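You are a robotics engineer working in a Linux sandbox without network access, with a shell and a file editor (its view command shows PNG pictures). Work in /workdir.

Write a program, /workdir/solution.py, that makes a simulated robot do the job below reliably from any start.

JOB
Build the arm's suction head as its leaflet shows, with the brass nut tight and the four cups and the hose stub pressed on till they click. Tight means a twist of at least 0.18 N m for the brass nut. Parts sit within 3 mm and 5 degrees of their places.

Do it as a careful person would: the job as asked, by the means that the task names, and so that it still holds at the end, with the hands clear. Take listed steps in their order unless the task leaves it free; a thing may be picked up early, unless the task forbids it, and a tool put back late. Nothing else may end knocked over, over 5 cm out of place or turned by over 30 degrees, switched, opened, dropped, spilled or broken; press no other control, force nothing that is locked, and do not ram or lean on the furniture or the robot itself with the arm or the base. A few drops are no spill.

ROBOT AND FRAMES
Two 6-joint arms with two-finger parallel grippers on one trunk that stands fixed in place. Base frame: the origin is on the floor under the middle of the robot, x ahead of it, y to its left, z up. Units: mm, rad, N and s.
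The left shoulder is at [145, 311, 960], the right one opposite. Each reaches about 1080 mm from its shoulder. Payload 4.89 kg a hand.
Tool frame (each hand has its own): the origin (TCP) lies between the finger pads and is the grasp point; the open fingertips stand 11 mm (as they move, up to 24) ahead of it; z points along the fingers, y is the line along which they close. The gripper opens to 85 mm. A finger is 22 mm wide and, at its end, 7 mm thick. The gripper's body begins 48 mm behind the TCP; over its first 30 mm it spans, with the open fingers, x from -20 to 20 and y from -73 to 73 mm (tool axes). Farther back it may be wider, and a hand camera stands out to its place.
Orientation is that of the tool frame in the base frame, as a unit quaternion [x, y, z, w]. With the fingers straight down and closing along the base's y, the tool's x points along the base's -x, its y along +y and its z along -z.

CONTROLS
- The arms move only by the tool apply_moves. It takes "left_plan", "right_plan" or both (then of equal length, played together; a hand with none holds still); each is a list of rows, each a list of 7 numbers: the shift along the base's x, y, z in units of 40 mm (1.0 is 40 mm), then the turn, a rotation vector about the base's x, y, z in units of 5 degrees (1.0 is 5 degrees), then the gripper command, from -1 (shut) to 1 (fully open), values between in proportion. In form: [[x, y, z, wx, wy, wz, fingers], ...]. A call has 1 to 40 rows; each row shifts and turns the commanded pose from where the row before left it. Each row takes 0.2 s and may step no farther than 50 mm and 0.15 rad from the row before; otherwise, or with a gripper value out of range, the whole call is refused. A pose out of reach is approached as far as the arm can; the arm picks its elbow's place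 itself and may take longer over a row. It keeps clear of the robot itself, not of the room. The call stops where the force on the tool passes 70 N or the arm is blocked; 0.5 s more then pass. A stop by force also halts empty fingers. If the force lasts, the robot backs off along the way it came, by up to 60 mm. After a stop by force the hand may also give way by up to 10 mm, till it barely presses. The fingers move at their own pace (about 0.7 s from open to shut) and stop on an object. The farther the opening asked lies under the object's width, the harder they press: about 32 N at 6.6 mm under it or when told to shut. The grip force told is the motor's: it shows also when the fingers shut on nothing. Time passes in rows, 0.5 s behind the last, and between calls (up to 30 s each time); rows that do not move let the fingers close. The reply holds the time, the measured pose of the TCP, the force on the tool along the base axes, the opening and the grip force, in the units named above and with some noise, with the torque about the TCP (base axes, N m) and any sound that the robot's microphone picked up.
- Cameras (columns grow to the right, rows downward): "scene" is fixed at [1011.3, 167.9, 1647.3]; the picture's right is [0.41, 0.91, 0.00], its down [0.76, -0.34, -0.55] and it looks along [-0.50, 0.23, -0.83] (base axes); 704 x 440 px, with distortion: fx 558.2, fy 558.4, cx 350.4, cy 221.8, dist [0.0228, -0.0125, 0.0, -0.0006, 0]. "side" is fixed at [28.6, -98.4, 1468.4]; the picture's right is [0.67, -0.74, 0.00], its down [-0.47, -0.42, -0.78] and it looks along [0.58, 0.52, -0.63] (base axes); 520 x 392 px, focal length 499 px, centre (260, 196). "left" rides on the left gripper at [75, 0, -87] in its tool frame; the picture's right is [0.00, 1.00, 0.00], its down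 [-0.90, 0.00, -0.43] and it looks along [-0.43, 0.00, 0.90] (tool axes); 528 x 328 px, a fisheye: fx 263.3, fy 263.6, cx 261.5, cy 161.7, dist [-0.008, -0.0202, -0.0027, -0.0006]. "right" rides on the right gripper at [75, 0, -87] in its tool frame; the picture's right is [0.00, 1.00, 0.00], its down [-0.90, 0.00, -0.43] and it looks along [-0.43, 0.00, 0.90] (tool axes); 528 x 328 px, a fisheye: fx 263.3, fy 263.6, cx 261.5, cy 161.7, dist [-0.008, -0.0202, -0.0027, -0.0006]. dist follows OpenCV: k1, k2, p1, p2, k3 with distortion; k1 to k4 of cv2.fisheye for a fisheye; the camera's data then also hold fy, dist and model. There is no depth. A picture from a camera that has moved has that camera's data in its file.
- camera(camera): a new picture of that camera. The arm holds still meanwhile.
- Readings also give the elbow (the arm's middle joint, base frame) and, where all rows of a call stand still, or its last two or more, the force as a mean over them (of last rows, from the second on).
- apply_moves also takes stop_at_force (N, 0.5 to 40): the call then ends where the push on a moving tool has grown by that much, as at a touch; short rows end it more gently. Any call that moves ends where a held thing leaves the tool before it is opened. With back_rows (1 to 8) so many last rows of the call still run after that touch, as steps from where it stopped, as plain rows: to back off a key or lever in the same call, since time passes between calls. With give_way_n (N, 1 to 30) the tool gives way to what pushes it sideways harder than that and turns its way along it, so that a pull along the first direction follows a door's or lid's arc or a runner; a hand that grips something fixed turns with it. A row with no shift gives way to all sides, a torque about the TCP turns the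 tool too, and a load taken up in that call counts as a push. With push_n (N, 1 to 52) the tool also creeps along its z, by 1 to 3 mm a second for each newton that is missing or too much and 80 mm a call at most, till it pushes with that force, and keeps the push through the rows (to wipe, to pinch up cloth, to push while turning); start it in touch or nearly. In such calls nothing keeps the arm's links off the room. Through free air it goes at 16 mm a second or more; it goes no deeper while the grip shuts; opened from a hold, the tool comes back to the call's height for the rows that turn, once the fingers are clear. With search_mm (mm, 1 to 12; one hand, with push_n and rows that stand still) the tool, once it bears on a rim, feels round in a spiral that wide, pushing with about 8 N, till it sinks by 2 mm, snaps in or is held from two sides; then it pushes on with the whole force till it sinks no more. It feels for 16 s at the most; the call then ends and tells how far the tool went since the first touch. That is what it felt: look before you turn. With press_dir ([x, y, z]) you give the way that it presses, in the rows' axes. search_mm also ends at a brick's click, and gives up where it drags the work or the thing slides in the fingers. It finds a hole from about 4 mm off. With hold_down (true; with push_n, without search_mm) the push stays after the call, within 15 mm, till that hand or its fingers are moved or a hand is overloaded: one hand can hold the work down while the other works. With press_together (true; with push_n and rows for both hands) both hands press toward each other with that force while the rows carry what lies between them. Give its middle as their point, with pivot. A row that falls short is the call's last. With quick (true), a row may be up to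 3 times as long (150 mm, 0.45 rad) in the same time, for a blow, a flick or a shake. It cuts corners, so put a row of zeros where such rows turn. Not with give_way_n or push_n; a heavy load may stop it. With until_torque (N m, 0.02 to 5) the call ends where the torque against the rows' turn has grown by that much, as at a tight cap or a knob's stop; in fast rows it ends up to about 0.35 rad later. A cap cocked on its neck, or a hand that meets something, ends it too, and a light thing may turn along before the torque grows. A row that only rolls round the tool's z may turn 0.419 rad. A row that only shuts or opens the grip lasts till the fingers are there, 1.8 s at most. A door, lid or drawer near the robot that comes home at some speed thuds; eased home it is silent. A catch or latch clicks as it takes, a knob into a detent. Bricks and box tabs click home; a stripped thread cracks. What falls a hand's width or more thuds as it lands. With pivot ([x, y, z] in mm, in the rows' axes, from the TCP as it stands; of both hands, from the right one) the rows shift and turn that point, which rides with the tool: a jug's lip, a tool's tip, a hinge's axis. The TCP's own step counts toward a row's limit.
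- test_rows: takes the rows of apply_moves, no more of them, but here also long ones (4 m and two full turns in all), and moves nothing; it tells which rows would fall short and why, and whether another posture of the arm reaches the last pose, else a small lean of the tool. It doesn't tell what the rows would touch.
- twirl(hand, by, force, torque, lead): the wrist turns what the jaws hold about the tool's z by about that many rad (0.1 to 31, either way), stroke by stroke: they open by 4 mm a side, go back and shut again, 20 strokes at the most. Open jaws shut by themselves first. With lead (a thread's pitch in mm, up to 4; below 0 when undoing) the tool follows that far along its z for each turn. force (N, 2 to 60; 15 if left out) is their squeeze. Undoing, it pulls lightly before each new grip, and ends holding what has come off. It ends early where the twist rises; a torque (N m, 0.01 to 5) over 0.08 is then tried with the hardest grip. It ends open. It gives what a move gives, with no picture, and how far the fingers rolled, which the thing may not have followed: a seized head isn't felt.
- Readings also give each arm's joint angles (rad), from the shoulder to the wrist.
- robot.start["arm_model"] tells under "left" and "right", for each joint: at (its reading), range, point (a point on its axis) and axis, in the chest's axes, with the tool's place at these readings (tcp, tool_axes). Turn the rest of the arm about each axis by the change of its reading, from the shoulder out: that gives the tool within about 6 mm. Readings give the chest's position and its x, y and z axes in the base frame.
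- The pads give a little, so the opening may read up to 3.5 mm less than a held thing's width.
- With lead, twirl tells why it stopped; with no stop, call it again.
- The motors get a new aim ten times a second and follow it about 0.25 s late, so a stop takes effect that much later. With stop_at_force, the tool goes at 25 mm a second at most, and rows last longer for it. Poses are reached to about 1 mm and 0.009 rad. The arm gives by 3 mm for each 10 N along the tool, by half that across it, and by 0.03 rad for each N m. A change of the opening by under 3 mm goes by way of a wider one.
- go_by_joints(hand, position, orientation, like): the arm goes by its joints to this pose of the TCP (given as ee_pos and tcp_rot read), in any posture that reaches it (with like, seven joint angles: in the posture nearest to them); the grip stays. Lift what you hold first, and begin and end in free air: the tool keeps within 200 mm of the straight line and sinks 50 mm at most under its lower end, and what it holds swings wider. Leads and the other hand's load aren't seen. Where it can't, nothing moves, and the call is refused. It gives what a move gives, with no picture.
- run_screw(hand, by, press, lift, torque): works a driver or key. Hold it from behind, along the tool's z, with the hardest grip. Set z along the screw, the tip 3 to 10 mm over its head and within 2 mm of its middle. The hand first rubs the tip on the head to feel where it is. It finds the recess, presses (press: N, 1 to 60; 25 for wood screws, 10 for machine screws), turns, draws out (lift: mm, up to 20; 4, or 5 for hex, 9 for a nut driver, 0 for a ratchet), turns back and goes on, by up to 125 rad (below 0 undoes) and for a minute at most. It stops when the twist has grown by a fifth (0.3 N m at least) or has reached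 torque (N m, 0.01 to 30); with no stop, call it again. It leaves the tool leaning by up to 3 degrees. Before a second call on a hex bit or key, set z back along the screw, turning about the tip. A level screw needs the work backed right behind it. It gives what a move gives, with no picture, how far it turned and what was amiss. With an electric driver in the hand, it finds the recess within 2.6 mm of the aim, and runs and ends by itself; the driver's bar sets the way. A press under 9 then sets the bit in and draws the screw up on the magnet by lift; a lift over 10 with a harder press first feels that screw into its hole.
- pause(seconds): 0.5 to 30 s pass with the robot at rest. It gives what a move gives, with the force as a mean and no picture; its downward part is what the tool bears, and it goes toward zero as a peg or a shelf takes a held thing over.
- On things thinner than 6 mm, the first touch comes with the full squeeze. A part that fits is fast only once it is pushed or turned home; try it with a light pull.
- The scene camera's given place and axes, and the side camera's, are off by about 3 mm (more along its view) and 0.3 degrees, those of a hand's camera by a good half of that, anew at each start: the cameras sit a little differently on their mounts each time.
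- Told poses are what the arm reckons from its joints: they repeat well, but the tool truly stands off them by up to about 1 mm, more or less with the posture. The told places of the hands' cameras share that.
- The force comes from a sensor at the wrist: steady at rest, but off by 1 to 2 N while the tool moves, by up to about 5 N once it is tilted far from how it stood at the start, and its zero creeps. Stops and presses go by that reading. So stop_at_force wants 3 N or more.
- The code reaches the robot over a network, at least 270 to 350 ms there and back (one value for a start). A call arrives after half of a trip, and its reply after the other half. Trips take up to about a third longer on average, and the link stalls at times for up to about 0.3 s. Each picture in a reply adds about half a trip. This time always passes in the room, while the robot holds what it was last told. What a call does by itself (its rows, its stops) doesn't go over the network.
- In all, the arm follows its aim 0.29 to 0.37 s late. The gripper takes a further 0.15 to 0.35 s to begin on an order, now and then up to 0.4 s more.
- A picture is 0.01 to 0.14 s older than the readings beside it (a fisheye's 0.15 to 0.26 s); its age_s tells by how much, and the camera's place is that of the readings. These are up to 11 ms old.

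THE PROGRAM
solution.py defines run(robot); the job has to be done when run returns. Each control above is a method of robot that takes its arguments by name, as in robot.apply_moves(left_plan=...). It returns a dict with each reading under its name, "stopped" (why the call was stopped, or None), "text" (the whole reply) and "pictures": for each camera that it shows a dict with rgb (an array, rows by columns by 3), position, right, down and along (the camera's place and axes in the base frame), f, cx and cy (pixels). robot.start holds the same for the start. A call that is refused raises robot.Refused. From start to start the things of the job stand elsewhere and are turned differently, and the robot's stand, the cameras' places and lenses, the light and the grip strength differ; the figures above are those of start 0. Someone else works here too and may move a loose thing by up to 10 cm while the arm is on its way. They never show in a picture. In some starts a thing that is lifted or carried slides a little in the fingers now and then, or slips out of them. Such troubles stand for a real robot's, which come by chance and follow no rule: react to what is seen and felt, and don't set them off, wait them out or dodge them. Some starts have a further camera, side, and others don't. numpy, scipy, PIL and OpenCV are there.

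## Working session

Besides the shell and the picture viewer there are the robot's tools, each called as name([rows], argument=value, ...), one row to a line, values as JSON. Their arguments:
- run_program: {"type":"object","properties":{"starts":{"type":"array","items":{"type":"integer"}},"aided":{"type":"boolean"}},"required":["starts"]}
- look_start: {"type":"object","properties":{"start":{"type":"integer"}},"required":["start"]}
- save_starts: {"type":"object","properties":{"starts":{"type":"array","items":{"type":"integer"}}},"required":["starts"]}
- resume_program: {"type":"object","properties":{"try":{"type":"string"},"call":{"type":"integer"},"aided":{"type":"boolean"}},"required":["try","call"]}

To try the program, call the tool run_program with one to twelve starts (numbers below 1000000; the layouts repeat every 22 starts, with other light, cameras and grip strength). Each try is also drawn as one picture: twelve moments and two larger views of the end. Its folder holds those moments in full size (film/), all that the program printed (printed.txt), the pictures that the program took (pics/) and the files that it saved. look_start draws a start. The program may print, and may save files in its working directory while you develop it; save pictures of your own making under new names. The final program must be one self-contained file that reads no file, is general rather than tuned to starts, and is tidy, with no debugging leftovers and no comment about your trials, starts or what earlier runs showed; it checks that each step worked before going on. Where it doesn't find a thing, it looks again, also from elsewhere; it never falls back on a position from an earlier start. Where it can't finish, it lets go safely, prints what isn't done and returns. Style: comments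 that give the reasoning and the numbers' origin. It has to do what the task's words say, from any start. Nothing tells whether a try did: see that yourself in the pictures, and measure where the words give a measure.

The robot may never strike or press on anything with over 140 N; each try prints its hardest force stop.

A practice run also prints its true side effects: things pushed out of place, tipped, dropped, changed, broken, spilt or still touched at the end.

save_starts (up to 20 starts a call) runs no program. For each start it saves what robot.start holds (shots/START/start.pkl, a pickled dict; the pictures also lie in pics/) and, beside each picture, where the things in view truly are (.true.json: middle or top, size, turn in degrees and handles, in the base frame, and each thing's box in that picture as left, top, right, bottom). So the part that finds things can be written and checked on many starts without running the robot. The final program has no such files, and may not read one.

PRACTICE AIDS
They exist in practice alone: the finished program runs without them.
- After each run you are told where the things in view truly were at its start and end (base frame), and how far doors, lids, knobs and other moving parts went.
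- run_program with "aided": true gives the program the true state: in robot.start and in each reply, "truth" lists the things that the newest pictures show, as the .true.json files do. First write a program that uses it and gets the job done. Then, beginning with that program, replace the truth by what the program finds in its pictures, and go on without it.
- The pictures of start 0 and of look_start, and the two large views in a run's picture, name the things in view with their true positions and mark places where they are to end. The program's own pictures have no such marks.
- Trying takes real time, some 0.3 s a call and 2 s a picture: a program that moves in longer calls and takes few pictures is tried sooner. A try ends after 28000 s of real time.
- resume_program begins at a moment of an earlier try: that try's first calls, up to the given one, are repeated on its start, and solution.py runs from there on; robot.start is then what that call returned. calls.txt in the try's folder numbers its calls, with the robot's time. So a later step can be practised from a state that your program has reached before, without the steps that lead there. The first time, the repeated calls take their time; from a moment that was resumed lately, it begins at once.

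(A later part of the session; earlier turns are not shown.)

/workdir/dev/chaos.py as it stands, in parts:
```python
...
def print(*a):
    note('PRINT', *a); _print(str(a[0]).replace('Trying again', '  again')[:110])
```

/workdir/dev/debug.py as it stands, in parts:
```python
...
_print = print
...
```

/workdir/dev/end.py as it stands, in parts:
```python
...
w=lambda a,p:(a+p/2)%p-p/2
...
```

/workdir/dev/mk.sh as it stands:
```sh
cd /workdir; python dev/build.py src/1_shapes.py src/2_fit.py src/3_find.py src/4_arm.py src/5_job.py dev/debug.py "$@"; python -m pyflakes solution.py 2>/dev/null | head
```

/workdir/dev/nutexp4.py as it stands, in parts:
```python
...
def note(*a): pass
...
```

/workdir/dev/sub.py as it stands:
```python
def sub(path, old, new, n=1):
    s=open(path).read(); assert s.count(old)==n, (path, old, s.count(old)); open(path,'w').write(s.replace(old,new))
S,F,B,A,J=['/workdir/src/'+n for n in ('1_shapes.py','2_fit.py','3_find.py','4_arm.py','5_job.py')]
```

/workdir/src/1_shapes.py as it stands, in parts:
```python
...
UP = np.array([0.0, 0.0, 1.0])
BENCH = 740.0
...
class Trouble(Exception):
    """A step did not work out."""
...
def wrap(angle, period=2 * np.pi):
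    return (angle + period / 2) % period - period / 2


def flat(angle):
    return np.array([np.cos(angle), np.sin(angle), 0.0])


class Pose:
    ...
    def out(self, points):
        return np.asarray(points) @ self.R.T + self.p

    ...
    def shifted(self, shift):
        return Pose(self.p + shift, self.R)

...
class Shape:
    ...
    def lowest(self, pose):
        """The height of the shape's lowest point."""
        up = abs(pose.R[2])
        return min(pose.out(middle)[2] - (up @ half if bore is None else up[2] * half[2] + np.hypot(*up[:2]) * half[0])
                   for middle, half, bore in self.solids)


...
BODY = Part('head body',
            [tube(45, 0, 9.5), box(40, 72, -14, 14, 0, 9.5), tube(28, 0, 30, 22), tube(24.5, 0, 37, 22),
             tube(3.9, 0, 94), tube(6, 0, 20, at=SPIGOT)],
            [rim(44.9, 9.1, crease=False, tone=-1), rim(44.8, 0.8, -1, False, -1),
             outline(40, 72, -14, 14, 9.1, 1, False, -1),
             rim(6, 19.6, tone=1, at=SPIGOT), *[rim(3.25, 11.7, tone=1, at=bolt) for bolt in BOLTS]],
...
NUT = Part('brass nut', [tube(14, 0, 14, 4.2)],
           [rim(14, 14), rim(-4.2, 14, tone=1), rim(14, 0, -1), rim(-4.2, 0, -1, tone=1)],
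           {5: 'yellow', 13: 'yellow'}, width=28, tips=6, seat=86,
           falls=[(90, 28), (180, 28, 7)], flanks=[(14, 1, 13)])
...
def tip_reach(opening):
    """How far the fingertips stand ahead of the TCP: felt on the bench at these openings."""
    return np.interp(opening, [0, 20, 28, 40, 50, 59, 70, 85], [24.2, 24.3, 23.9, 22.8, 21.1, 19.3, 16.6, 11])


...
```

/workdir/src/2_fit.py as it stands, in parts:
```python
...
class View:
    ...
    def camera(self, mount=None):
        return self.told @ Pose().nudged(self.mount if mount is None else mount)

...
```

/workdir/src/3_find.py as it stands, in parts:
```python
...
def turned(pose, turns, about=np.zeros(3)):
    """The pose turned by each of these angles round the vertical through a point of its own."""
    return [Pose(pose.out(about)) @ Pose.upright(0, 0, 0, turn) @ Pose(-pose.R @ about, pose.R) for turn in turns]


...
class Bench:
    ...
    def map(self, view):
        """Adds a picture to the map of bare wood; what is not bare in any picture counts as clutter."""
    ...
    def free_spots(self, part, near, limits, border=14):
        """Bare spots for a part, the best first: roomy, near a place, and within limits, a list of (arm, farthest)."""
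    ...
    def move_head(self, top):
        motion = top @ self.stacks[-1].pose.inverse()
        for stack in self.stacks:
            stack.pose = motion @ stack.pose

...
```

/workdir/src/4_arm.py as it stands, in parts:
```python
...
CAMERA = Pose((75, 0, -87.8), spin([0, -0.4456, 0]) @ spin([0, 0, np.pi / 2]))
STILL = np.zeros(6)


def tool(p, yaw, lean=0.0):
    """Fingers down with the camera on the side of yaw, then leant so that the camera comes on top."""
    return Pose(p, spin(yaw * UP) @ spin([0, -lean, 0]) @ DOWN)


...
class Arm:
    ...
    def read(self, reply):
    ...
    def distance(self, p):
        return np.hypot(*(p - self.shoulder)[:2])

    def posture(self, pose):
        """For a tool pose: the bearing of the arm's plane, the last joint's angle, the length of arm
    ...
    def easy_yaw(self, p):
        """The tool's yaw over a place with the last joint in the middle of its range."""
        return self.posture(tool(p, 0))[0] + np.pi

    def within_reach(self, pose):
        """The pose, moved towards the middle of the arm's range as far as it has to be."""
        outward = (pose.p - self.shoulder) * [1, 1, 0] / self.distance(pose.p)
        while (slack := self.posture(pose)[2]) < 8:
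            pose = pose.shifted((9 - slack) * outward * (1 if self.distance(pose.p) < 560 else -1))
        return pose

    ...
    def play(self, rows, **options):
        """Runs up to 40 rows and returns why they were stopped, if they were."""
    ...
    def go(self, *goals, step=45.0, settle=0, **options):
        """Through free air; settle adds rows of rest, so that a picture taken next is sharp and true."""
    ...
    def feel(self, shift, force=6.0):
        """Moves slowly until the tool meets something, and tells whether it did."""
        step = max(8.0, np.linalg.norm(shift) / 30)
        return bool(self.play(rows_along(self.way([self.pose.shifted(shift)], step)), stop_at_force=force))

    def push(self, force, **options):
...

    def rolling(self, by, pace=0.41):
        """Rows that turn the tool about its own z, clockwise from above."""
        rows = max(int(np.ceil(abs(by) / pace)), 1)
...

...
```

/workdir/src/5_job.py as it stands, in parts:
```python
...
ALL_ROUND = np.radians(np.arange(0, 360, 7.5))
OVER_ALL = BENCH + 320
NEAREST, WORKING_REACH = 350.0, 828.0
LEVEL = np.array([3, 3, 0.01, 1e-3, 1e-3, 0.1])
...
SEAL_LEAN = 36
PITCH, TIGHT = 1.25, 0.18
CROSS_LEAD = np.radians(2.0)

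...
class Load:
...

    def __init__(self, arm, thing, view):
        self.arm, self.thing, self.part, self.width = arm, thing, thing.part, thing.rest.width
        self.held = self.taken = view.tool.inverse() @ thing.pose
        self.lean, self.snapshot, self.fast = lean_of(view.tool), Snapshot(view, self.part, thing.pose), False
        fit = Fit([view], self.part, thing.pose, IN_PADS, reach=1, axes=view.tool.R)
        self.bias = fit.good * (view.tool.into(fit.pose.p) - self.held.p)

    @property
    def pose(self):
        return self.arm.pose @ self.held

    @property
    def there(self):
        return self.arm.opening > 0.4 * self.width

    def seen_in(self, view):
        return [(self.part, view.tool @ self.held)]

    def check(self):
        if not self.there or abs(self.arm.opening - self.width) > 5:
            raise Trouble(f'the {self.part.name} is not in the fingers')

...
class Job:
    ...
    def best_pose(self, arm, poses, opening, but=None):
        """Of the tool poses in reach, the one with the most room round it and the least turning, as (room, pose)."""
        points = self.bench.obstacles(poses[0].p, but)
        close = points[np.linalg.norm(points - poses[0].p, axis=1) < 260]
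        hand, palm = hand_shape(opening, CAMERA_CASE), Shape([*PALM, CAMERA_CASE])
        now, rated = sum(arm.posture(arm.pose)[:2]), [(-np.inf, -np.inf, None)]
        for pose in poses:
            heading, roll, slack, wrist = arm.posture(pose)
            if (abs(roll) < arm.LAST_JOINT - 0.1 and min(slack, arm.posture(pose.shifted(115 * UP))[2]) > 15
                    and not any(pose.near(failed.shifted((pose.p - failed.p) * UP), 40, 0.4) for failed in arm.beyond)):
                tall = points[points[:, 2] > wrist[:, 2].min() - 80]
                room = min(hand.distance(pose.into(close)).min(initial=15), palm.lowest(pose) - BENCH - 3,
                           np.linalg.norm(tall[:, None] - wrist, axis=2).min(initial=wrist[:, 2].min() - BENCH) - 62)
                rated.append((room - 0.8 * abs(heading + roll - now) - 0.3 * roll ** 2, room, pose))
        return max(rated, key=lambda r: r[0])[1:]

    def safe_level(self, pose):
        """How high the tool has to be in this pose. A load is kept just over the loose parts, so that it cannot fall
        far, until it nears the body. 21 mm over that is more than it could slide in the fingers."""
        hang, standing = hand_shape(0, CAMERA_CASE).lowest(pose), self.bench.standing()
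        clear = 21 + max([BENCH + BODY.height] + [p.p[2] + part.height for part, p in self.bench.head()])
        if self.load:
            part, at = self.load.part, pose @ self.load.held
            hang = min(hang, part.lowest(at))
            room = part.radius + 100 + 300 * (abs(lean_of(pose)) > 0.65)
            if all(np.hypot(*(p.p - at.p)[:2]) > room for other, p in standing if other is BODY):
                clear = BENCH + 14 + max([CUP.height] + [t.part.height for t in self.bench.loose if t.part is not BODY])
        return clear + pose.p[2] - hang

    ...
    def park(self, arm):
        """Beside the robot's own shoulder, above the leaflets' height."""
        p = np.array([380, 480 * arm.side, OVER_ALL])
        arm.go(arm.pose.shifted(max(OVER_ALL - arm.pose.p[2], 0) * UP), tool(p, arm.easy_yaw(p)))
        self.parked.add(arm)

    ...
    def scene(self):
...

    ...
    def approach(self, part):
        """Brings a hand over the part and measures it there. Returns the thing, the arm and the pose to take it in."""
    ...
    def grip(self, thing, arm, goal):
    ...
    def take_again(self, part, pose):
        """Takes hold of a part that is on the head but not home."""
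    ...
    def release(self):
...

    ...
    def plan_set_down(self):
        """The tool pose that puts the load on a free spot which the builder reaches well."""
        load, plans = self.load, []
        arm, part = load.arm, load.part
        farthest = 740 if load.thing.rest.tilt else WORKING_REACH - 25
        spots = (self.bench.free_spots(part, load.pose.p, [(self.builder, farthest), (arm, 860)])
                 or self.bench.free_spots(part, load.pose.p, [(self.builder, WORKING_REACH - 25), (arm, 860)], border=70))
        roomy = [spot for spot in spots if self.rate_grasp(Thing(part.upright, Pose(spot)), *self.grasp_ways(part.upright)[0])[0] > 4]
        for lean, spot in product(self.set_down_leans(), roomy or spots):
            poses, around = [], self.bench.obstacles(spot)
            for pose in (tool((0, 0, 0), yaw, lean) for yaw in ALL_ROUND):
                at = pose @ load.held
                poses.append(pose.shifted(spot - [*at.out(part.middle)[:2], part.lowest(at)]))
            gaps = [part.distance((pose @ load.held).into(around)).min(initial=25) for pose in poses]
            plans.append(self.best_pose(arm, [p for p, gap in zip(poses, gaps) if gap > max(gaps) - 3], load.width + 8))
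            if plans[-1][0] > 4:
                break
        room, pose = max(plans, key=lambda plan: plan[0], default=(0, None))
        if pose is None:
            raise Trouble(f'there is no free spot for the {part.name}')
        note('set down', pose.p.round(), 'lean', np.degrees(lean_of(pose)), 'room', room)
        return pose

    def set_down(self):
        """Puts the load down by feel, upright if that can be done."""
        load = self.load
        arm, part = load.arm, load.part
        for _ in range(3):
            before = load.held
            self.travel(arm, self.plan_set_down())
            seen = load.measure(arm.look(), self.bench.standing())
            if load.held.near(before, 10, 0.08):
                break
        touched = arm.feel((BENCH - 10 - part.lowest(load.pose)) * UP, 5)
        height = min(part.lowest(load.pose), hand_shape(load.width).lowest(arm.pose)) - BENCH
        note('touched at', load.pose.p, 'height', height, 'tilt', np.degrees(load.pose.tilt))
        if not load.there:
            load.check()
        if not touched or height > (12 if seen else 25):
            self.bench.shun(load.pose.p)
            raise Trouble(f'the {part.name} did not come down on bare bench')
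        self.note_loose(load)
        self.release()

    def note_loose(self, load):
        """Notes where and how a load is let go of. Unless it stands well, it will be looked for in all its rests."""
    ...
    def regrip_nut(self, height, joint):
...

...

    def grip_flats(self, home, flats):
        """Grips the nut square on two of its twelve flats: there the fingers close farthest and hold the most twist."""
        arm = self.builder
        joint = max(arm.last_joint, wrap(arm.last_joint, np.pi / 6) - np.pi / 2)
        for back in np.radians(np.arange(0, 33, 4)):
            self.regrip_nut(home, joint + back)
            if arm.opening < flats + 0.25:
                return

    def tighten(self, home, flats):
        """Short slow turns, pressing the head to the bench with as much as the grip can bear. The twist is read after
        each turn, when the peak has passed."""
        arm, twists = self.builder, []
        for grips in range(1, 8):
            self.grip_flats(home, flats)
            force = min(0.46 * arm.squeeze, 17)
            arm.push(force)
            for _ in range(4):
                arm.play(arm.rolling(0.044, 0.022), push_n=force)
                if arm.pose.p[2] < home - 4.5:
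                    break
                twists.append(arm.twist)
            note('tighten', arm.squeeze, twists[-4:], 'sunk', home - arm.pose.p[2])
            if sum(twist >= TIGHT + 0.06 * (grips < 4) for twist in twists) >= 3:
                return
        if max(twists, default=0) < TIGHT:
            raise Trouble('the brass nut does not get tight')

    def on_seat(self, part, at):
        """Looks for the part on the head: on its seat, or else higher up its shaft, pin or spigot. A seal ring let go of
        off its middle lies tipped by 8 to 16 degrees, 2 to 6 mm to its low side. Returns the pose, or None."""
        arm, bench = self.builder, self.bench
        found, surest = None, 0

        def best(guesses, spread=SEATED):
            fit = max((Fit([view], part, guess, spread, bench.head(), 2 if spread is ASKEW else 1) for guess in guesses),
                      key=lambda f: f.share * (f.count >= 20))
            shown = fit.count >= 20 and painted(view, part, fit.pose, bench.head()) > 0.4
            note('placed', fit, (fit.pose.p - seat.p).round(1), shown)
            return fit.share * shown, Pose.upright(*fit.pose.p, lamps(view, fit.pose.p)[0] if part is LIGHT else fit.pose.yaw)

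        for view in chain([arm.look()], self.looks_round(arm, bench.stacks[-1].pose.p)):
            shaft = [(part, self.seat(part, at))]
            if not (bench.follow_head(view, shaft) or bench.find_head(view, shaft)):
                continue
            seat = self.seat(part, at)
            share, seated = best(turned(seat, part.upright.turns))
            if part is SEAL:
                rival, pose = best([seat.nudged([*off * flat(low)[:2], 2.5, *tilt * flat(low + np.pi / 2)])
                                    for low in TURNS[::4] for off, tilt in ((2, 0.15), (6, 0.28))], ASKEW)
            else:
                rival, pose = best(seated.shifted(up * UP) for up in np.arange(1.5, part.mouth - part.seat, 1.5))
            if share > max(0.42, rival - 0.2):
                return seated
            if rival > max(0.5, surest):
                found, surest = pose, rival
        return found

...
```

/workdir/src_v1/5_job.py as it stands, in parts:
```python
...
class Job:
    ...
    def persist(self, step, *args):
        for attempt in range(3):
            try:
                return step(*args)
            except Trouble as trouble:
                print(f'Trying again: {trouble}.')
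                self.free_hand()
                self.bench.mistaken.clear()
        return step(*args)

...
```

```bash
cd /workdir; cp -r src src_v6; grep -h "^    base" runs/04[7]*/log.txt runs/050*/log.txt | awk '{print $NF}' | sort -n | head -8 | tr '\n' ' '; cat > /tmp/e.py <<'EOF'
exec(open('/workdir/dev/sub.py').read())
s=open(J).read()
a=s.index("    def tighten(self, home, flats):"); b=s.index("    def on_seat(self")
s=s[:a]+'''    def turn_nut(self, home, flats, force, turns):
        """Short slow turns, pressing down with this force. The twist is read after each, when its peak has passed.
        Returns the twist that three readings have reached."""
        arm, highest = self.builder, [0, 0, 0]
        for turn in range(turns):
            if not turn or arm.pose.p[2] < home - 3.5 or arm.opening > flats + 0.55:
                self.grip_flats(home, flats)
                arm.push(force)
            arm.play(arm.rolling(0.044, 0.022), push_n=force)
            highest = sorted(highest + [arm.twist])[1:]
            note('twist', arm.twist, arm.opening - flats, arm.pose.p[2] - home)
            if highest[0] >= FIRM:
                break
        note('tighten', arm.squeeze, force, highest, turn)
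        return highest[0]

    def plan_brace(self):
        """The helper's pose with its shut fingertips in the path of the hose stub, under the cross. None if there is none."""
        helper, middle = self.helper, self.bench.stacks[0].pose.p
        x, y, _ = helper.shoulder - middle
        poses = [tool((0, 0, 0), np.arctan2(y, x) + turn, -np.pi / 4) for turn in np.radians([0, -15, 15, -30, 30])]
        tips = [middle + 54 * flat(pose.yaw) + 35 * UP - pose.out(tip_reach(0) * UP) for pose in poses]
        room, pose = self.best_pose(helper, [pose.shifted(tip) for pose, tip in zip(poses, tips)], 0)
        note('brace', room, pose and np.degrees(pose.yaw), helper.distance(middle))
        return pose if room > 0 else None

    def turn_braced(self, home, flats):
        """Tightens with the helper as a stop for the head, which is first turned by its nut till the stub is nearly there."""
        arm, helper, bench = self.builder, self.helper, self.bench
        self.release()
        nut = self.on_seat(NUT, (0, 0))
        if not nut:
            raise Trouble('the brass nut is not to be seen on the head')
        self.take_again(NUT, nut)
        self.load.fast, stop = True, self.plan_brace()
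        if not stop:
            return 0
        by = wrap(bench.stacks[0].pose.yaw - stop.yaw - np.radians(30))
        self.regrip_nut(home, by / 2)
        arm.play(arm.rolling(by, 0.12))
        bench.move_head(*turned(bench.stacks[-1].pose, [-by]))
        along, helper.asked = stop.R[:, 2], 0.0
        self.parked.discard(helper)
        try:
            helper.go(stop.shifted(-370 * along), stop.shifted(-70 * along))
            helper.go(stop, step=10, stop_at_force=6)
            return self.turn_nut(home, flats, 3, 30)
        except Trouble as trouble:
            print(f'The head could not be braced: {trouble}.')
            return 0
        finally:
            arm.grip(NUT.width + NUT.play)
            helper.go(helper.pose.shifted(max(OVER_ALL - helper.pose.p[2], 0) / along[2] * along))
            self.park(helper)

    def tighten(self, home, flats):
        """The head turns along on the bench unless it is pressed down, and a weak grip cannot press it hard enough."""
        force = min(0.46 * self.builder.squeeze, 17)
        twist = self.turn_nut(home, flats, force, 8)
        if twist < FIRM:
            twist = max(twist, self.turn_braced(home, flats))
        if twist < TIGHT + 0.03:
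            twist = max(twist, self.turn_nut(home, flats, force, 20))
        if twist < TIGHT:
            raise Trouble('the brass nut does not get tight')

'''+s[b:]
open(J,'w').write(s)
sub(J,"PITCH, TIGHT = 1.25, 0.18","PITCH, TIGHT, FIRM = 1.25, 0.18, 0.25")
sub(J,"NEAREST, WORKING_REACH = 350.0, 828.0","NEAREST, WORKING_REACH, BRACING_REACH = 350.0, 828.0, 1095.0")
sub(J,"wrap(arm.last_joint, np.pi / 6) - np.pi / 2)","wrap(arm.last_joint, np.pi / 6) - np.pi / 3)")
sub(J,'''        farthest = 740 if load.thing.rest.tilt else WORKING_REACH - 25
        spots = (self.bench.free_spots(part, load.pose.p, [(self.builder, farthest), (arm, 860)])
                 or self.bench.free_spots(part, load.pose.p, [(self.builder, WORKING_REACH - 25), (arm, 860)], border=70))
''','''        needed = [(self.builder, WORKING_REACH - 25), (arm, 860)]
        wished = [(self.builder, 740)] * bool(load.thing.rest.tilt) + [(self.helper, BRACING_REACH - 25)] * (part is BODY)
        spots = next(filter(None, (self.bench.free_spots(part, load.pose.p, limits, border) for limits, border
                                   in ((needed + wished, 14), (needed + wished, 70), (needed, 70)))), [])
''')
sub(J,'''        for _ in range(3):
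            thing, arm, pose = self.approach(BODY)
            self.bench.map(self.scene())
            if NEAREST < self.builder.distance(thing.place) < WORKING_REACH:
''','''        for attempt in range(3):
            thing, arm, pose = self.approach(BODY)
            self.bench.map(self.scene())
            if (NEAREST < self.builder.distance(thing.place) < WORKING_REACH
                    and (attempt or self.helper.distance(thing.place) < BRACING_REACH)):
''')
# keep clear of the parked arm
sub(J,'''        now, rated = sum(arm.posture(arm.pose)[:2]), [(-np.inf, -np.inf, None)]
''','''        other = self.helper if arm is self.builder else self.builder
        parked = other.posture(other.parking)[3]
        now, rated = sum(arm.posture(arm.pose)[:2]), [(-np.inf, -np.inf, None)]
''')
sub(J,'''> 15
                    and not any(''','''> 15
                    and np.linalg.norm((wrist[:, None] - parked)[..., :2], axis=2).min() > 150
                    and not any(''')
sub(J,'''        """Beside the robot's own shoulder, above the leaflets' height."""
        p = np.array([380, 480 * arm.side, OVER_ALL])
        arm.go(arm.pose.shifted(max(OVER_ALL - arm.pose.p[2], 0) * UP), tool(p, arm.easy_yaw(p)))
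''','''        """Straight up and then back; if the other arm is in the way of that, away from it first."""
        try:
            arm.go(arm.pose.shifted(max(OVER_ALL - arm.pose.p[2], 0) * UP), arm.parking)
        except Trouble:
            arm.go(arm.pose.shifted([0, 150 * arm.side, 0]), arm.parking)
''')
sub(J,"OVER_ALL = BENCH + 320\n","")
sub(A,"STILL = np.zeros(6)\n","STILL = np.zeros(6)\nOVER_ALL = BENCH + 320\n")
sub(A,'''    def within_reach(self, pose):''','''    @property
    def parking(self):
        """In front of the arm's own shoulder, clear of the bench's middle."""
        p = np.array([380, 480 * self.side, OVER_ALL])
        return tool(p, self.easy_yaw(p))

    def within_reach(self, pose):''')
sub(J,'''        if self.load:
            self.note_loose(self.load)
''','''        if self.load:
            if self.load.there and not self.load.fast:
                self.load.arm.feel((BENCH - self.load.part.lowest(self.load.pose)) * UP)
            self.note_loose(self.load)
''')
EOF
python /tmp/e.py; sh dev/mk.sh; cat dev/end.py
```

```text
0.61/79 0.71/78 0.75/81 0.76/123 0.78/121 0.78/123 0.78/58 0.79/122 # usage: end.py glob : judges the end states from the truth of the last pictures
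import sys,glob,pickle,numpy as np,re
w=lambda a,p:(a+p/2)%p-p/2
for d in sorted(glob.glob('/workdir/runs/'+sys.argv[1]),key=lambda s:(s.split('_')[0],int(s.split('start')[1]))):
    S=pickle.load(open(d+'/shots.pkl','rb')); T={}
    for s in S[-8:]:
        for o in s['truth']: T[o['name']]=o
    L=open(d+'/log.txt').read()
    tw=[[float(x) for x in m.split(',')] for m in re.findall(r'tighten \S+ \[(.+?)\]',L)]; sq=re.findall(r'tighten (\S+)',L)
    b=T['head body']['yaw'] if 'head body' in T else np.nan
    c=T.get('nozzle cross',{}).get('yaw',np.nan); l=T.get('light ring',{}).get('yaw',np.nan)
    print(d.split('/')[-1],'cross',w(c-b,90),'light',w(l-b,30),w(l-c,30),'squeeze',sq[:1],'grips',len(tw),'top',sorted(sum(tw,[]))[::-1][:3])
```

run_program(starts=[39,34], aided=true)

```text
start 39: the program ran to its end; ended at 761 s after 415 calls; force stops 0; side effects: none; picture: runs/053_start39/film.png
truly, at the start (base frame, mm): head body middle [791.0, -64.0, 787.0], turned -41.0 degrees; impeller middle [451.0, 31.0, 754.0], turned -114.0 degrees; pleated filter middle [867.0, -144.0, 752.0], turned -5.0 degrees; seal ring middle [619.0, 23.0, 744.0], turned 29.0 degrees; filter cover middle [936.0, -39.0, 754.0], turned -161.0 degrees; nozzle cross middle [590.0, 174.0, 750.0], turned 169.0 degrees; light ring middle [674.0, -156.0, 745.0], turned 155.0 degrees; brass nut middle [953.0, -152.0, 747.0], turned -5.0 degrees; suction cup middle [737.0, -191.0, 754.0], turned -33.0 degrees; suction cup middle [851.0, -287.0, 754.0], turned -12.0 degrees; suction cup middle [739.0, 62.0, 754.0], turned 147.0 degrees; suction cup middle [601.0, -91.0, 754.0], turned -39.0 degrees; hose stub middle [757.0, -291.0, 764.0], turned 111.0 degrees
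truly, at the end (base frame, mm): head body middle [773.0, -53.0, 787.0], turned 168.0 degrees; impeller middle [787.0, -55.0, 764.0], turned 93.0 degrees; pleated filter middle [787.0, -55.0, 790.0], turned -152.0 degrees; seal ring middle [786.0, -56.0, 774.0], turned -127.0 degrees; filter cover middle [786.0, -56.0, 792.0], turned 90.0 degrees; nozzle cross middle [786.0, -55.0, 816.0], turned 73.0 degrees; light ring middle [786.0, -55.0, 819.0], turned -17.0 degrees; brass nut middle [786.0, -56.0, 833.0], turned -104.0 degrees; suction cup middle [799.0, -14.0, 828.0], turned 33.0 degrees; suction cup middle [745.0, -43.0, 828.0], turned -88.0 degrees; suction cup middle [774.0, -96.0, 828.0], turned -126.0 degrees; suction cup middle [827.0, -68.0, 828.0], turned -27.0 degrees; hose stub middle [730.0, -43.0, 774.0], turned -24.0 degrees
Trying again: the hose stub is no longer where it was seen.
The suction head is built.

start 34: the program ran to its end; ended at 678 s after 365 calls; force stops 0; side effects: none; picture: runs/053_start34/film.png
truly, at the start (base frame, mm): head body middle [677.0, 556.0, 787.0], turned -96.0 degrees; impeller middle [482.0, 446.0, 754.0], turned 62.0 degrees; pleated filter middle [478.0, 574.0, 752.0], turned -113.0 degrees; seal ring middle [368.0, 427.0, 744.0], turned -128.0 degrees; filter cover middle [568.0, 407.0, 754.0], turned -179.0 degrees; nozzle cross middle [374.0, 614.0, 750.0], turned -101.0 degrees; light ring middle [793.0, 602.0, 745.0], turned 113.0 degrees; brass nut middle [718.0, 395.0, 747.0], turned -60.0 degrees; suction cup middle [770.0, 358.0, 754.0], turned 134.0 degrees; suction cup middle [616.0, 288.0, 754.0], turned -48.0 degrees; suction cup middle [631.0, 431.0, 754.0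], turned -115.0 degrees; suction cup middle [542.0, 616.0, 754.0], turned -21.0 degrees; hose stub middle [782.0, 520.0, 764.0], turned 68.0 degrees; suction head leaflet middle [712.0, 779.0, 873.0], turned 1.0 degrees
truly, at the end (base frame, mm): head body middle [589.0, 502.0, 787.0], turned -85.0 degrees; impeller middle [587.0, 515.0, 764.0], turned 119.0 degrees; pleated filter middle [587.0, 515.0, 790.0], turned -64.0 degrees; seal ring middle [587.0, 515.0, 774.0], turned -78.0 degrees; filter cover middle [588.0, 515.0, 792.0], turned -138.0 degrees; nozzle cross middle [587.0, 515.0, 816.0], turned -88.0 degrees; light ring middle [587.0, 515.0, 819.0], turned 152.0 degrees; brass nut middle [588.0, 515.0, 833.0], turned 6.0 degrees; suction cup middle [630.0, 517.0, 828.0], turned 53.0 degrees; suction cup middle [544.0, 514.0, 828.0], turned -121.0 degrees; suction cup middle [589.0, 472.0, 828.0], turned -142.0 degrees; suction cup middle [585.0, 558.0, 828.0], turned -12.0 degrees; hose stub middle [593.0, 457.0, 774.0], turned -151.0 degrees
Trying again: the filter cover has slid in the fingers.
Trying again: the nozzle cross is no longer where it was seen.
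The suction head is built.
```

```bash
cd /workdir; for s in 39 34; do echo "== $s"; grep "twist\|tighten\|brace" runs/053_start$s/log.txt | awk '/twist/{printf "%s/%s ", $2, $3; next} {print ""; print}' | cut -c1-420; done; grep -A12 "^    brace" runs/053_start39/log.txt | grep "^#" | cut -c1-130; grep -A6 "^    tighten" runs/053_start39/log.txt | tail -6 | cut -c1-130; python dev/end.py "053*"
```

```text
== 39
0.21/0.0 0.15/0.2 0.17/0.2 0.2/0.2 0.11/0.7 0.17/0.2 0.17/0.2 0.12/0.7 
    tighten 23.1 10.4 [0.17, 0.2, 0.21] 7

    brace 13.73 146.71 863.95
0.12/0.0 0.09/0.0 0.1/0.0 0.2/0.0 0.22/0.2 0.25/0.2 0.21/0.2 0.2/0.2 0.16/0.7 0.16/0.2 0.21/0.7 0.21/0.2 0.16/0.7 0.16/0.2 0.17/0.7 0.2/0.2 0.21/0.2 0.16/0.7 0.2/0.7 0.19/0.2 0.2/0.2 0.18/0.7 0.18/0.2 0.18/0.7 0.19/0.2 0.19/0.7 0.22/0.2 0.19/0.7 0.2/0.2 0.17/0.2 
    tighten 23.0 3 [0.22, 0.22, 0.25] 29
== 34
0.19/0.0 0.18/0.3 0.15/0.3 0.21/0.3 0.18/0.3 0.18/0.6 0.15/0.0 0.2/0.0 
    tighten 22.5 10.44 [0.19, 0.2, 0.21] 7

    brace 13.73 -104.31 1069.48
0.22/0.0 0.19/0.3 0.29/0.3 0.23/0.3 0.19/0.6 0.17/0.0 0.21/0.0 0.26/0.3 0.23/0.3 0.2/0.6 0.22/0.0 0.23/0.3 0.19/0.3 0.23/0.6 0.19/0.0 0.27/0.3 
    tighten 22.6 3 [0.26, 0.27, 0.29] 15
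#230 t=447 r n=2  p=[783.2, -53.3, 856.5] y=-120 F=[0.0, -0.9, -0.1] T=-0.02 w=37.3 
#231 t=448 r n=2  p=[783.3, -53.5, 855.8] y=-110 F=[-0.4, -0.6, 0.4] T=-0.01 w=37.3 
#232 t=450 r n=2  p=[783.1, -53.5, 855.7] y=-110 F=[-1.2, -0.4, -0.3] T=-0.01 w=28.1 
#233 t=454 r n=16  p=[782.9, -53.4, 855.4] y=144 F=[-0.1, -0.9, -0.2] T=0.05 w=28.1 
#234 t=459 l n=18  p=[681.5, 13.0, 841.9] y=147 F=[-0.6, 0.5, 0.7] T=0.01 w=0.0 
#235 t=463 l n=8 {'stop_at_force': 6} p=[723.5, -14.9, 792.1] y=147 F=[-0.8, 0.2, 0.6] T=0.06 w=0.0 
#236 t=464 r n=2  p=[782.9, -53.4, 855.4] y=144 F=[-0.1, -0.1, -0.1] T=-0.04 w=37.5 
#237 t=466 r n=2  p=[782.9, -53.4, 855.4] y=144 F=[-0.4, -0.1, -0.1] T=-0.05 w=37.5 
#238 t=468 r n=2  p=[782.9, -53.4, 855.4] y=144 F=[-0.6, -0.3, 0.5] T=-0.03 w=28.1 
#239 t=469 r n=3 {'push_n': 3} p=[782.9, -53.4, 855.4] y=145 F=[-0.9, -0.5, 3.7] T=-0.03 w=28.1 
#240 t=471 r n=2 {'push_n': 3} p=[783.1, -53.3, 855.4] y=143 F=[-1.3, -0.4, 3.5] T=0.12 w=28.1 
#340 t=631 r n=2  p=[783.4, -52.9, 853.9] y=144 F=[0.0, -0.6, -0.3] T=-0.03 w=36.1 
#341 t=634 l n=9  p=[499.1, 132.0, 1060.7] y=147 F=[-0.2, 0.3, -0.5] T=0.02 w=0.0 
#342 t=637 l n=12  p=[380.5, 479.1, 1059.5] y=-145 F=[-0.2, -0.3, 0.0] T=0.03 w=0.0 
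#343 t=638 r n=2  p=[783.4, -53.2, 854.0] y=144 F=[-0.2, 0.0, -1.3] T=-0.06 w=36.1 
#344 t=640 r n=4  p=[783.1, -53.3, 879.9] y=144 F=[-0.1, -1.2, -0.5] T=-0.05 w=36.1 
#345 shot 69 right 
053_start34 cross -3.0 light -3.0 0.0 squeeze ['22.5'] grips 0 top []
053_start39 cross -5.0 light -5.0 0.0 squeeze ['23.1'] grips 0 top []
```

```bash
cd /workdir; cat > dev/nutexp6.py <<'EOF'

def _state(job):
    T=job.robot.robot.camera(camera='scene')['truth']; T=T['things'] if isinstance(T,dict) else T
    d={o['name']:o for o in T}; b=d.get('head body',{}).get('yaw',np.nan)
    g=lambda n,p: wrap(d.get(n,{}).get('yaw',np.nan)-b,p)
    return 'rel %.0f x %.0f cov %.0f b %.0f z %s'%(g('brass nut',360),g('nozzle cross',90),g('filter cover',360),b,d.get('brass nut',{}).get('centre',[0]*3)[2])
def turn_nut(self, home, flats, force, turns):
    arm=self.builder
    _print('start',_state(self))
    for k in range(14):
        self.grip_flats(home, flats); arm.push(force); out=[]
        for _ in range(6):
            arm.play(arm.rolling(0.044, 0.022), push_n=force); out.append('%.2f'%arm.twist+'*'*int(arm.opening>flats+0.55)+'!'*('crack' in arm.reply['text']))
        _print(' '.join(out),_state(self))
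    return 1
def tighten(self, home, flats):
    _print('seated',_state(self)); self.turn_braced(home, flats); raise SystemExit
Job.turn_nut, Job.tighten = turn_nut, tighten
_run2=run
def run(robot):
    try: _run2(robot)
    except SystemExit: pass
EOF
sh dev/mk.sh dev/nutexp6.py
```

```text
(no output)
```

run_program(starts=[3], aided=true)

```text
start 3: the program ran to its end; ended at 520 s after 283 calls; force stops 0; side effects: none; picture: runs/054_start3/film.png
truly, at the start (base frame, mm): head body middle [791.0, -62.0, 787.0], turned 22.0 degrees; impeller middle [734.0, 48.0, 754.0], turned 83.0 degrees; pleated filter middle [800.0, 147.0, 752.0], turned 30.0 degrees; seal ring middle [568.0, 85.0, 744.0], turned -131.0 degrees; filter cover middle [520.0, -15.0, 754.0], turned 86.0 degrees; nozzle cross middle [676.0, 222.0, 750.0], turned -158.0 degrees; light ring middle [994.0, -4.0, 745.0], turned -126.0 degrees; brass nut middle [770.0, -222.0, 747.0], turned -127.0 degrees; suction cup middle [663.0, 20.0, 754.0], turned 147.0 degrees; suction cup middle [626.0, 130.0, 754.0], turned -70.0 degrees; suction cup middle [647.0, -188.0, 754.0], turned 29.0 degrees; suction cup middle [943.0, -87.0, 754.0], turned 150.0 degrees; hose stub middle [884.0, -134.0, 764.0], turned -24.0 degrees; yellow heat sink middle [891.0, -258.0, 748.0], turned -45.0 degrees; blue driver module middle [932.0, -299.0, 751.0], turned -45.0 degrees; red heat sink middle [942.0, -207.0, 748.0], turned -45.0 degrees
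truly, at the end (base frame, mm): head body middle [752.0, -93.0, 787.0], turned -174.0 degrees; impeller middle [766.0, -92.0, 764.0], turned -104.0 degrees; pleated filter middle [765.0, -92.0, 790.0], turned -100.0 degrees; seal ring middle [765.0, -92.0, 774.0], turned -51.0 degrees; filter cover middle [765.0, -91.0, 792.0], turned -109.0 degrees; nozzle cross middle [765.0, -92.0, 816.0], turned 2.0 degrees; light ring middle [765.0, -92.0, 819.0], turned 122.0 degrees; brass nut middle [765.0, -92.0, 833.0], turned 37.0 degrees; suction cup middle [663.0, 20.0, 754.0], turned 147.0 degrees; suction cup middle [626.0, 130.0, 754.0], turned -70.0 degrees; suction cup middle [647.0, -188.0, 754.0], turned 29.0 degrees; suction cup middle [943.0, -87.0, 754.0], turned 150.0 degrees; hose stub middle [707.0, -98.0, 774.0], turned -146.0 degrees; red heat sink middle [942.0, -207.0, 748.0], turned -45.0 degrees; yellow heat sink middle [891.0, -258.0, 748.0], turned -45.0 degrees; purple heat sink middle [993.0, -156.0, 748.0], turned -45.0 degrees
seated rel -122 x 2 cov 71 b 20 z 833.0
start rel -122 x 2 cov 71 b -174 z 833.0
0.16 0.15 0.23 0.24 0.25 0.26 rel -129 x 1 cov 70 b 180 z 833.0
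0.25 0.27 0.31 0.28 0.33 0.31 rel -139 x 0 cov 69 b 177 z 833.0
0.25 0.25 0.31 0.31 0.34 0.37 rel -145 x -2 cov 67 b 173 z 833.0
0.27 0.27 0.32 0.33 0.36 0.36 rel -149 x -4 cov 65 b 170 z 833.0
0.27 0.03 0.02 0.03 0.03 0.04 rel -149 x -4 cov 65 b -174 z 833.0
The head could not be braced: the brass nut is not in the fingers.
```

```bash
cd /workdir; cat > /tmp/e.py <<'EOF'
exec(open('/workdir/dev/sub.py').read())
sub(J,'''    def grip_flats(self, home, flats):
        """Grips the nut square on two of its twelve flats: there the fingers close farthest and hold the most twist."""
        arm = self.builder
        joint = max(arm.last_joint, wrap(arm.last_joint, np.pi / 6) - np.pi / 3)
        for back in np.radians(np.arange(0, 33, 4)):
            self.regrip_nut(home, joint + back)
''','''    def grip_flats(self, home, flats, joint):
        """Grips the nut square on two of its twelve flats, with the last joint near this angle: on flats the fingers
        close farthest and hold the most twist."""
        arm = self.builder
        joint += wrap(arm.last_joint - joint, np.pi / 6)
        for back in np.radians(np.arange(0, 33, 4)):
            self.regrip_nut(home, joint + back)
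''')
sub(J,"def turn_nut(self, home, flats, force, turns):","def turn_nut(self, home, flats, force, turns, joint=0.0):")
sub(J,"                self.grip_flats(home, flats)\n","                self.grip_flats(home, flats, joint)\n")
sub(J,"stop.yaw - np.radians(30))","stop.yaw - np.radians(34))")
sub(J,"return self.turn_nut(home, flats, 3, 30)","return self.turn_nut(home, flats, 3, 18, wrap(arm.last_joint + stop.yaw - arm.pose.yaw, np.pi))")
sub(J,"twist = self.turn_nut(home, flats, force, 8)","twist = self.turn_nut(home, flats, force, 8 * (force > 14))")
sub(J,'''        if twist < TIGHT + 0.03:
            twist = max(twist, self.turn_nut(home, flats, force, 20))''','''        if twist < TIGHT:
            twist = self.turn_nut(home, flats, force, 18)''')
sub(J,"note('tighten', arm.squeeze, force, highest, turn)","note('tighten', arm.squeeze, force, highest)")
sub(J,"CROSS_LEAD = np.radians(2.0)","CROSS_LEAD = np.radians(2.5)")
s=open('/workdir/dev/end.py').read()
s=s[:s.index("    print(d.split")]+'''    print(d.split('/')[-1],'cross',w(c-b,90),'light',w(l-b,30),w(l-c,30),[x for x in re.findall(r'tighten (.+)',L) if '[0, 0, 0]' not in x],'steps',L.count('    twist'))
'''
open('/workdir/dev/end.py','w').write(s)
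EOF
python /tmp/e.py; sh dev/mk.sh
```

```text
(no output)
```

run_program(starts=[39,32,36], aided=true)

```text
start 39: the program ran to its end; ended at 653 s after 346 calls; force stops 0; side effects: none; picture: runs/055_start39/film.png
truly, at the start (base frame, mm): head body middle [791.0, -64.0, 787.0], turned -41.0 degrees; impeller middle [451.0, 31.0, 754.0], turned -114.0 degrees; pleated filter middle [867.0, -144.0, 752.0], turned -5.0 degrees; seal ring middle [619.0, 23.0, 744.0], turned 29.0 degrees; filter cover middle [936.0, -39.0, 754.0], turned -161.0 degrees; nozzle cross middle [590.0, 174.0, 750.0], turned 169.0 degrees; light ring middle [674.0, -156.0, 745.0], turned 155.0 degrees; brass nut middle [953.0, -152.0, 747.0], turned -5.0 degrees; suction cup middle [737.0, -191.0, 754.0], turned -33.0 degrees; suction cup middle [851.0, -287.0, 754.0], turned -12.0 degrees; suction cup middle [739.0, 62.0, 754.0], turned 147.0 degrees; suction cup middle [601.0, -91.0, 754.0], turned -39.0 degrees; hose stub middle [757.0, -291.0, 764.0], turned 111.0 degrees
truly, at the end (base frame, mm): head body middle [769.0, -51.0, 787.0], turned 169.0 degrees; impeller middle [782.0, -54.0, 764.0], turned 92.0 degrees; pleated filter middle [782.0, -54.0, 790.0], turned -150.0 degrees; seal ring middle [782.0, -54.0, 774.0], turned -134.0 degrees; filter cover middle [782.0, -54.0, 792.0], turned 94.0 degrees; nozzle cross middle [782.0, -54.0, 816.0], turned 78.0 degrees; light ring middle [782.0, -54.0, 820.0], turned -13.0 degrees; brass nut middle [782.0, -54.0, 833.0], turned -96.0 degrees; suction cup middle [791.0, -12.0, 828.0], turned 37.0 degrees; suction cup middle [740.0, -45.0, 828.0], turned -83.0 degrees; suction cup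 middle [773.0, -96.0, 828.0], turned -128.0 degrees; suction cup middle [824.0, -63.0, 828.0], turned -29.0 degrees; hose stub middle [725.0, -43.0, 774.0], turned -20.0 degrees
Trying again: the impeller is no longer where it was seen.
The suction head is built.

start 32: the program ran to its end; ended at 598 s after 325 calls; force stops 0; side effects: none; picture: runs/055_start32/film.png
truly, at the start (base frame, mm): head body middle [606.0, 471.0, 787.0], turned 87.0 degrees; impeller middle [479.0, 602.0, 754.0], turned -57.0 degrees; pleated filter middle [831.0, 601.0, 752.0], turned 130.0 degrees; seal ring middle [370.0, 399.0, 744.0], turned -7.0 degrees; filter cover middle [744.0, 367.0, 754.0], turned -126.0 degrees; nozzle cross middle [474.0, 460.0, 750.0], turned 94.0 degrees; light ring middle [750.0, 597.0, 745.0], turned -125.0 degrees; brass nut middle [858.0, 665.0, 747.0], turned -8.0 degrees; suction cup middle [546.0, 361.0, 754.0], turned -148.0 degrees; suction cup middle [774.0, 478.0, 754.0], turned 173.0 degrees; suction cup middle [421.0, 330.0, 754.0], turned -110.0 degrees; suction cup middle [579.0, 616.0, 754.0], turned 128.0 degrees; hose stub middle [818.0, 387.0, 764.0], turned 86.0 degrees; suction head leaflet middle [615.0, 792.0, 873.0], turned 0.0 degrees
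truly, at the end (base frame, mm): head body middle [600.0, 445.0, 787.0], turned -115.0 degrees; impeller middle [606.0, 457.0, 764.0], turned 135.0 degrees; pleated filter middle [606.0, 457.0, 790.0], turned -67.0 degrees; seal ring middle [605.0, 457.0, 774.0], turned 154.0 degrees; filter cover middle [606.0, 457.0, 792.0], turned 19.0 degrees; nozzle cross middle [606.0, 457.0, 816.0], turned -116.0 degrees; light ring middle [607.0, 457.0, 819.0], turned 64.0 degrees; brass nut middle [606.0, 457.0, 833.0], turned 156.0 degrees; suction cup middle [625.0, 496.0, 828.0], turned -91.0 degrees; suction cup middle [587.0, 418.0, 828.0], turned -101.0 degrees; suction cup middle [645.0, 438.0, 828.0], turned 179.0 degrees; suction cup middle [567.0, 476.0, 828.0], turned 43.0 degrees; hose stub middle [581.0, 404.0, 774.0], turned -126.0 degrees
The suction head is built.

start 36: the program ran to its end; ended at 656 s after 344 calls; force stops 0; side effects: none; picture: runs/055_start36/film.png
truly, at the start (base frame, mm): head body middle [788.0, -45.0, 787.0], turned 21.0 degrees; impeller middle [591.0, -56.0, 754.0], turned -18.0 degrees; pleated filter middle [708.0, -136.0, 752.0], turned 64.0 degrees; seal ring middle [849.0, 88.0, 744.0], turned 12.0 degrees; filter cover middle [724.0, 79.0, 754.0], turned -107.0 degrees; nozzle cross middle [657.0, 201.0, 750.0], turned -167.0 degrees; light ring middle [878.0, -139.0, 745.0], turned 53.0 degrees; brass nut middle [949.0, -7.0, 747.0], turned 89.0 degrees; suction cup middle [800.0, 154.0, 754.0], turned -150.0 degrees; suction cup middle [654.0, -192.0, 754.0], turned -20.0 degrees; suction cup middle [899.0, -74.0, 754.0], turned -65.0 degrees; suction cup middle [661.0, -76.0, 754.0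], turned -85.0 degrees; hose stub middle [1015.0, -36.0, 764.0], turned -53.0 degrees; yellow heat sink middle [891.0, -258.0, 748.0], turned -45.0 degrees; blue driver module middle [932.0, -299.0, 751.0], turned -45.0 degrees; red heat sink middle [942.0, -207.0, 748.0], turned -45.0 degrees
truly, at the end (base frame, mm): head body middle [763.0, -51.0, 787.0], turned -177.0 degrees; impeller middle [777.0, -50.0, 764.0], turned 160.0 degrees; pleated filter middle [777.0, -50.0, 790.0], turned -134.0 degrees; seal ring middle [777.0, -51.0, 774.0], turned 152.0 degrees; filter cover middle [777.0, -50.0, 792.0], turned 44.0 degrees; nozzle cross middle [777.0, -50.0, 816.0], turned -85.0 degrees; light ring middle [776.0, -50.0, 819.0], turned -114.0 degrees; brass nut middle [777.0, -50.0, 833.0], turned -26.0 degrees; suction cup middle [734.0, -54.0, 828.0], turned -54.0 degrees; suction cup middle [781.0, -93.0, 828.0], turned -60.0 degrees; suction cup middle [773.0, -7.0, 828.0], turned -73.0 degrees; suction cup middle [820.0, -46.0, 828.0], turned -58.0 degrees; hose stub middle [719.0, -54.0, 774.0], turned -117.0 degrees
Trying again: the nozzle cross is no longer where it was seen.
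The suction head is built.
```

```bash
cd /workdir; for s in 39 32 36; do echo "== $s"; grep "twist\|tighten\|brace" runs/055_start$s/log.txt | awk '/twist/{printf "%s/%s ", $2, $3; next} {print ""; print}' | grep . | cut -c1-320; done; python dev/end.py "055*" | cut -c1-50; for r in 055_start39 055_start36 053_start39 053_start34; do grep -B6 "no longer where" runs/$r/log.txt | grep "seen\|close" | grep -v PRINT | tail -2 | cut -c1-110; grep -A8 "no longer where" runs/$r/log.txt | grep "    seen" | head -1| cut -c1-110; done
```

```text
== 39
    tighten 22.7 10.44 [0, 0, 0]
    brace 13.57 146.6 862.19
0.12/0.2 0.12/0.2 0.09/0.2 0.09/0.2 0.15/0.2 0.19/0.2 0.23/0.2 0.18/0.2 0.2/0.2 0.19/0.7 0.22/0.2 0.21/0.7 0.23/0.2 0.2/0.2 0.18/0.7 0.21/0.2 0.18/0.7 0.2/0.2 
    tighten 22.5 3 [0.22, 0.23, 0.23]
== 32
0.12/0.0 0.2/0.0 0.22/0.0 0.25/0.0 0.24/0.0 0.25/0.0 0.17/0.0 0.16/0.3 
    tighten 39.7 17 [0.24, 0.25, 0.25]
    brace 13.4 -136.79 1033.41
0.07/0.0 0.1/0.0 0.13/0.0 0.13/0.0 0.11/0.0 0.14/0.0 0.23/0.0 0.33/0.0 0.31/0.0 0.29/0.0 
    tighten 39.5 3 [0.29, 0.31, 0.33]
== 36
    tighten 22.0 10.12 [0, 0, 0]
    brace 13.44 161.75 857.08
0.14/0.0 0.13/0.0 0.09/0.0 0.13/0.0 0.15/0.0 0.17/0.0 0.19/0.0 0.27/0.4 0.27/0.4 0.28/0.4 
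    tighten 21.9 3 [0.27, 0.27, 0.28]
055_start32 cross -1.0 light -1.0 0.0 ['39.7 17 [0
055_start36 cross 2.0 light 3.0 1.0 ['21.9 3 [0.27
055_start39 cross -1.0 light -2.0 -1.0 ['22.5 3 [0
    seen impeller 0 0.3 [450.78  30.53 740.  ] yaw -0.0 tilt 0.0 share 0.92/63
    close [451.55  30.84 740.  ] yaw -0.0 tilt 0.0 share 0.01/68
    seen impeller 0 0.97 [414.26 -28.09 740.  ] yaw 0.0 tilt 0.0 share 0.81/69
    seen nozzle cross 0 0.3 [657.2  201.14 740.  ] yaw 13.0 tilt 0.0 share 0.90/231
    close [653.92 199.3  740.  ] yaw 14.4 tilt 0.0 share 0.02/183
    seen nozzle cross 0 0.82 [739.88 207.56 740.  ] yaw 13.1 tilt 0.0 share 0.93/201
    seen hose stub 0 0.3 [ 756.59 -290.68  740.  ] yaw 0.0 tilt 0.0 share 1.00/94
    close [ 756.59 -290.68  740.  ] yaw 0.0 tilt 0.0 share 0.00/98
    seen hose stub 0 0.54 [ 701.21 -289.55  740.  ] yaw 0.0 tilt 0.0 share 0.99/96
    seen nozzle cross 0 0.3 [374.04 611.92 740.  ] yaw 79.2 tilt 0.0 share 0.88/226
    close [376.49 608.5  740.  ] yaw 81.4 tilt 0.0 share 0.11/189
    seen nozzle cross 0 0.85 [417.95 575.52 740.  ] yaw 79.1 tilt 0.0 share 0.91/223
```

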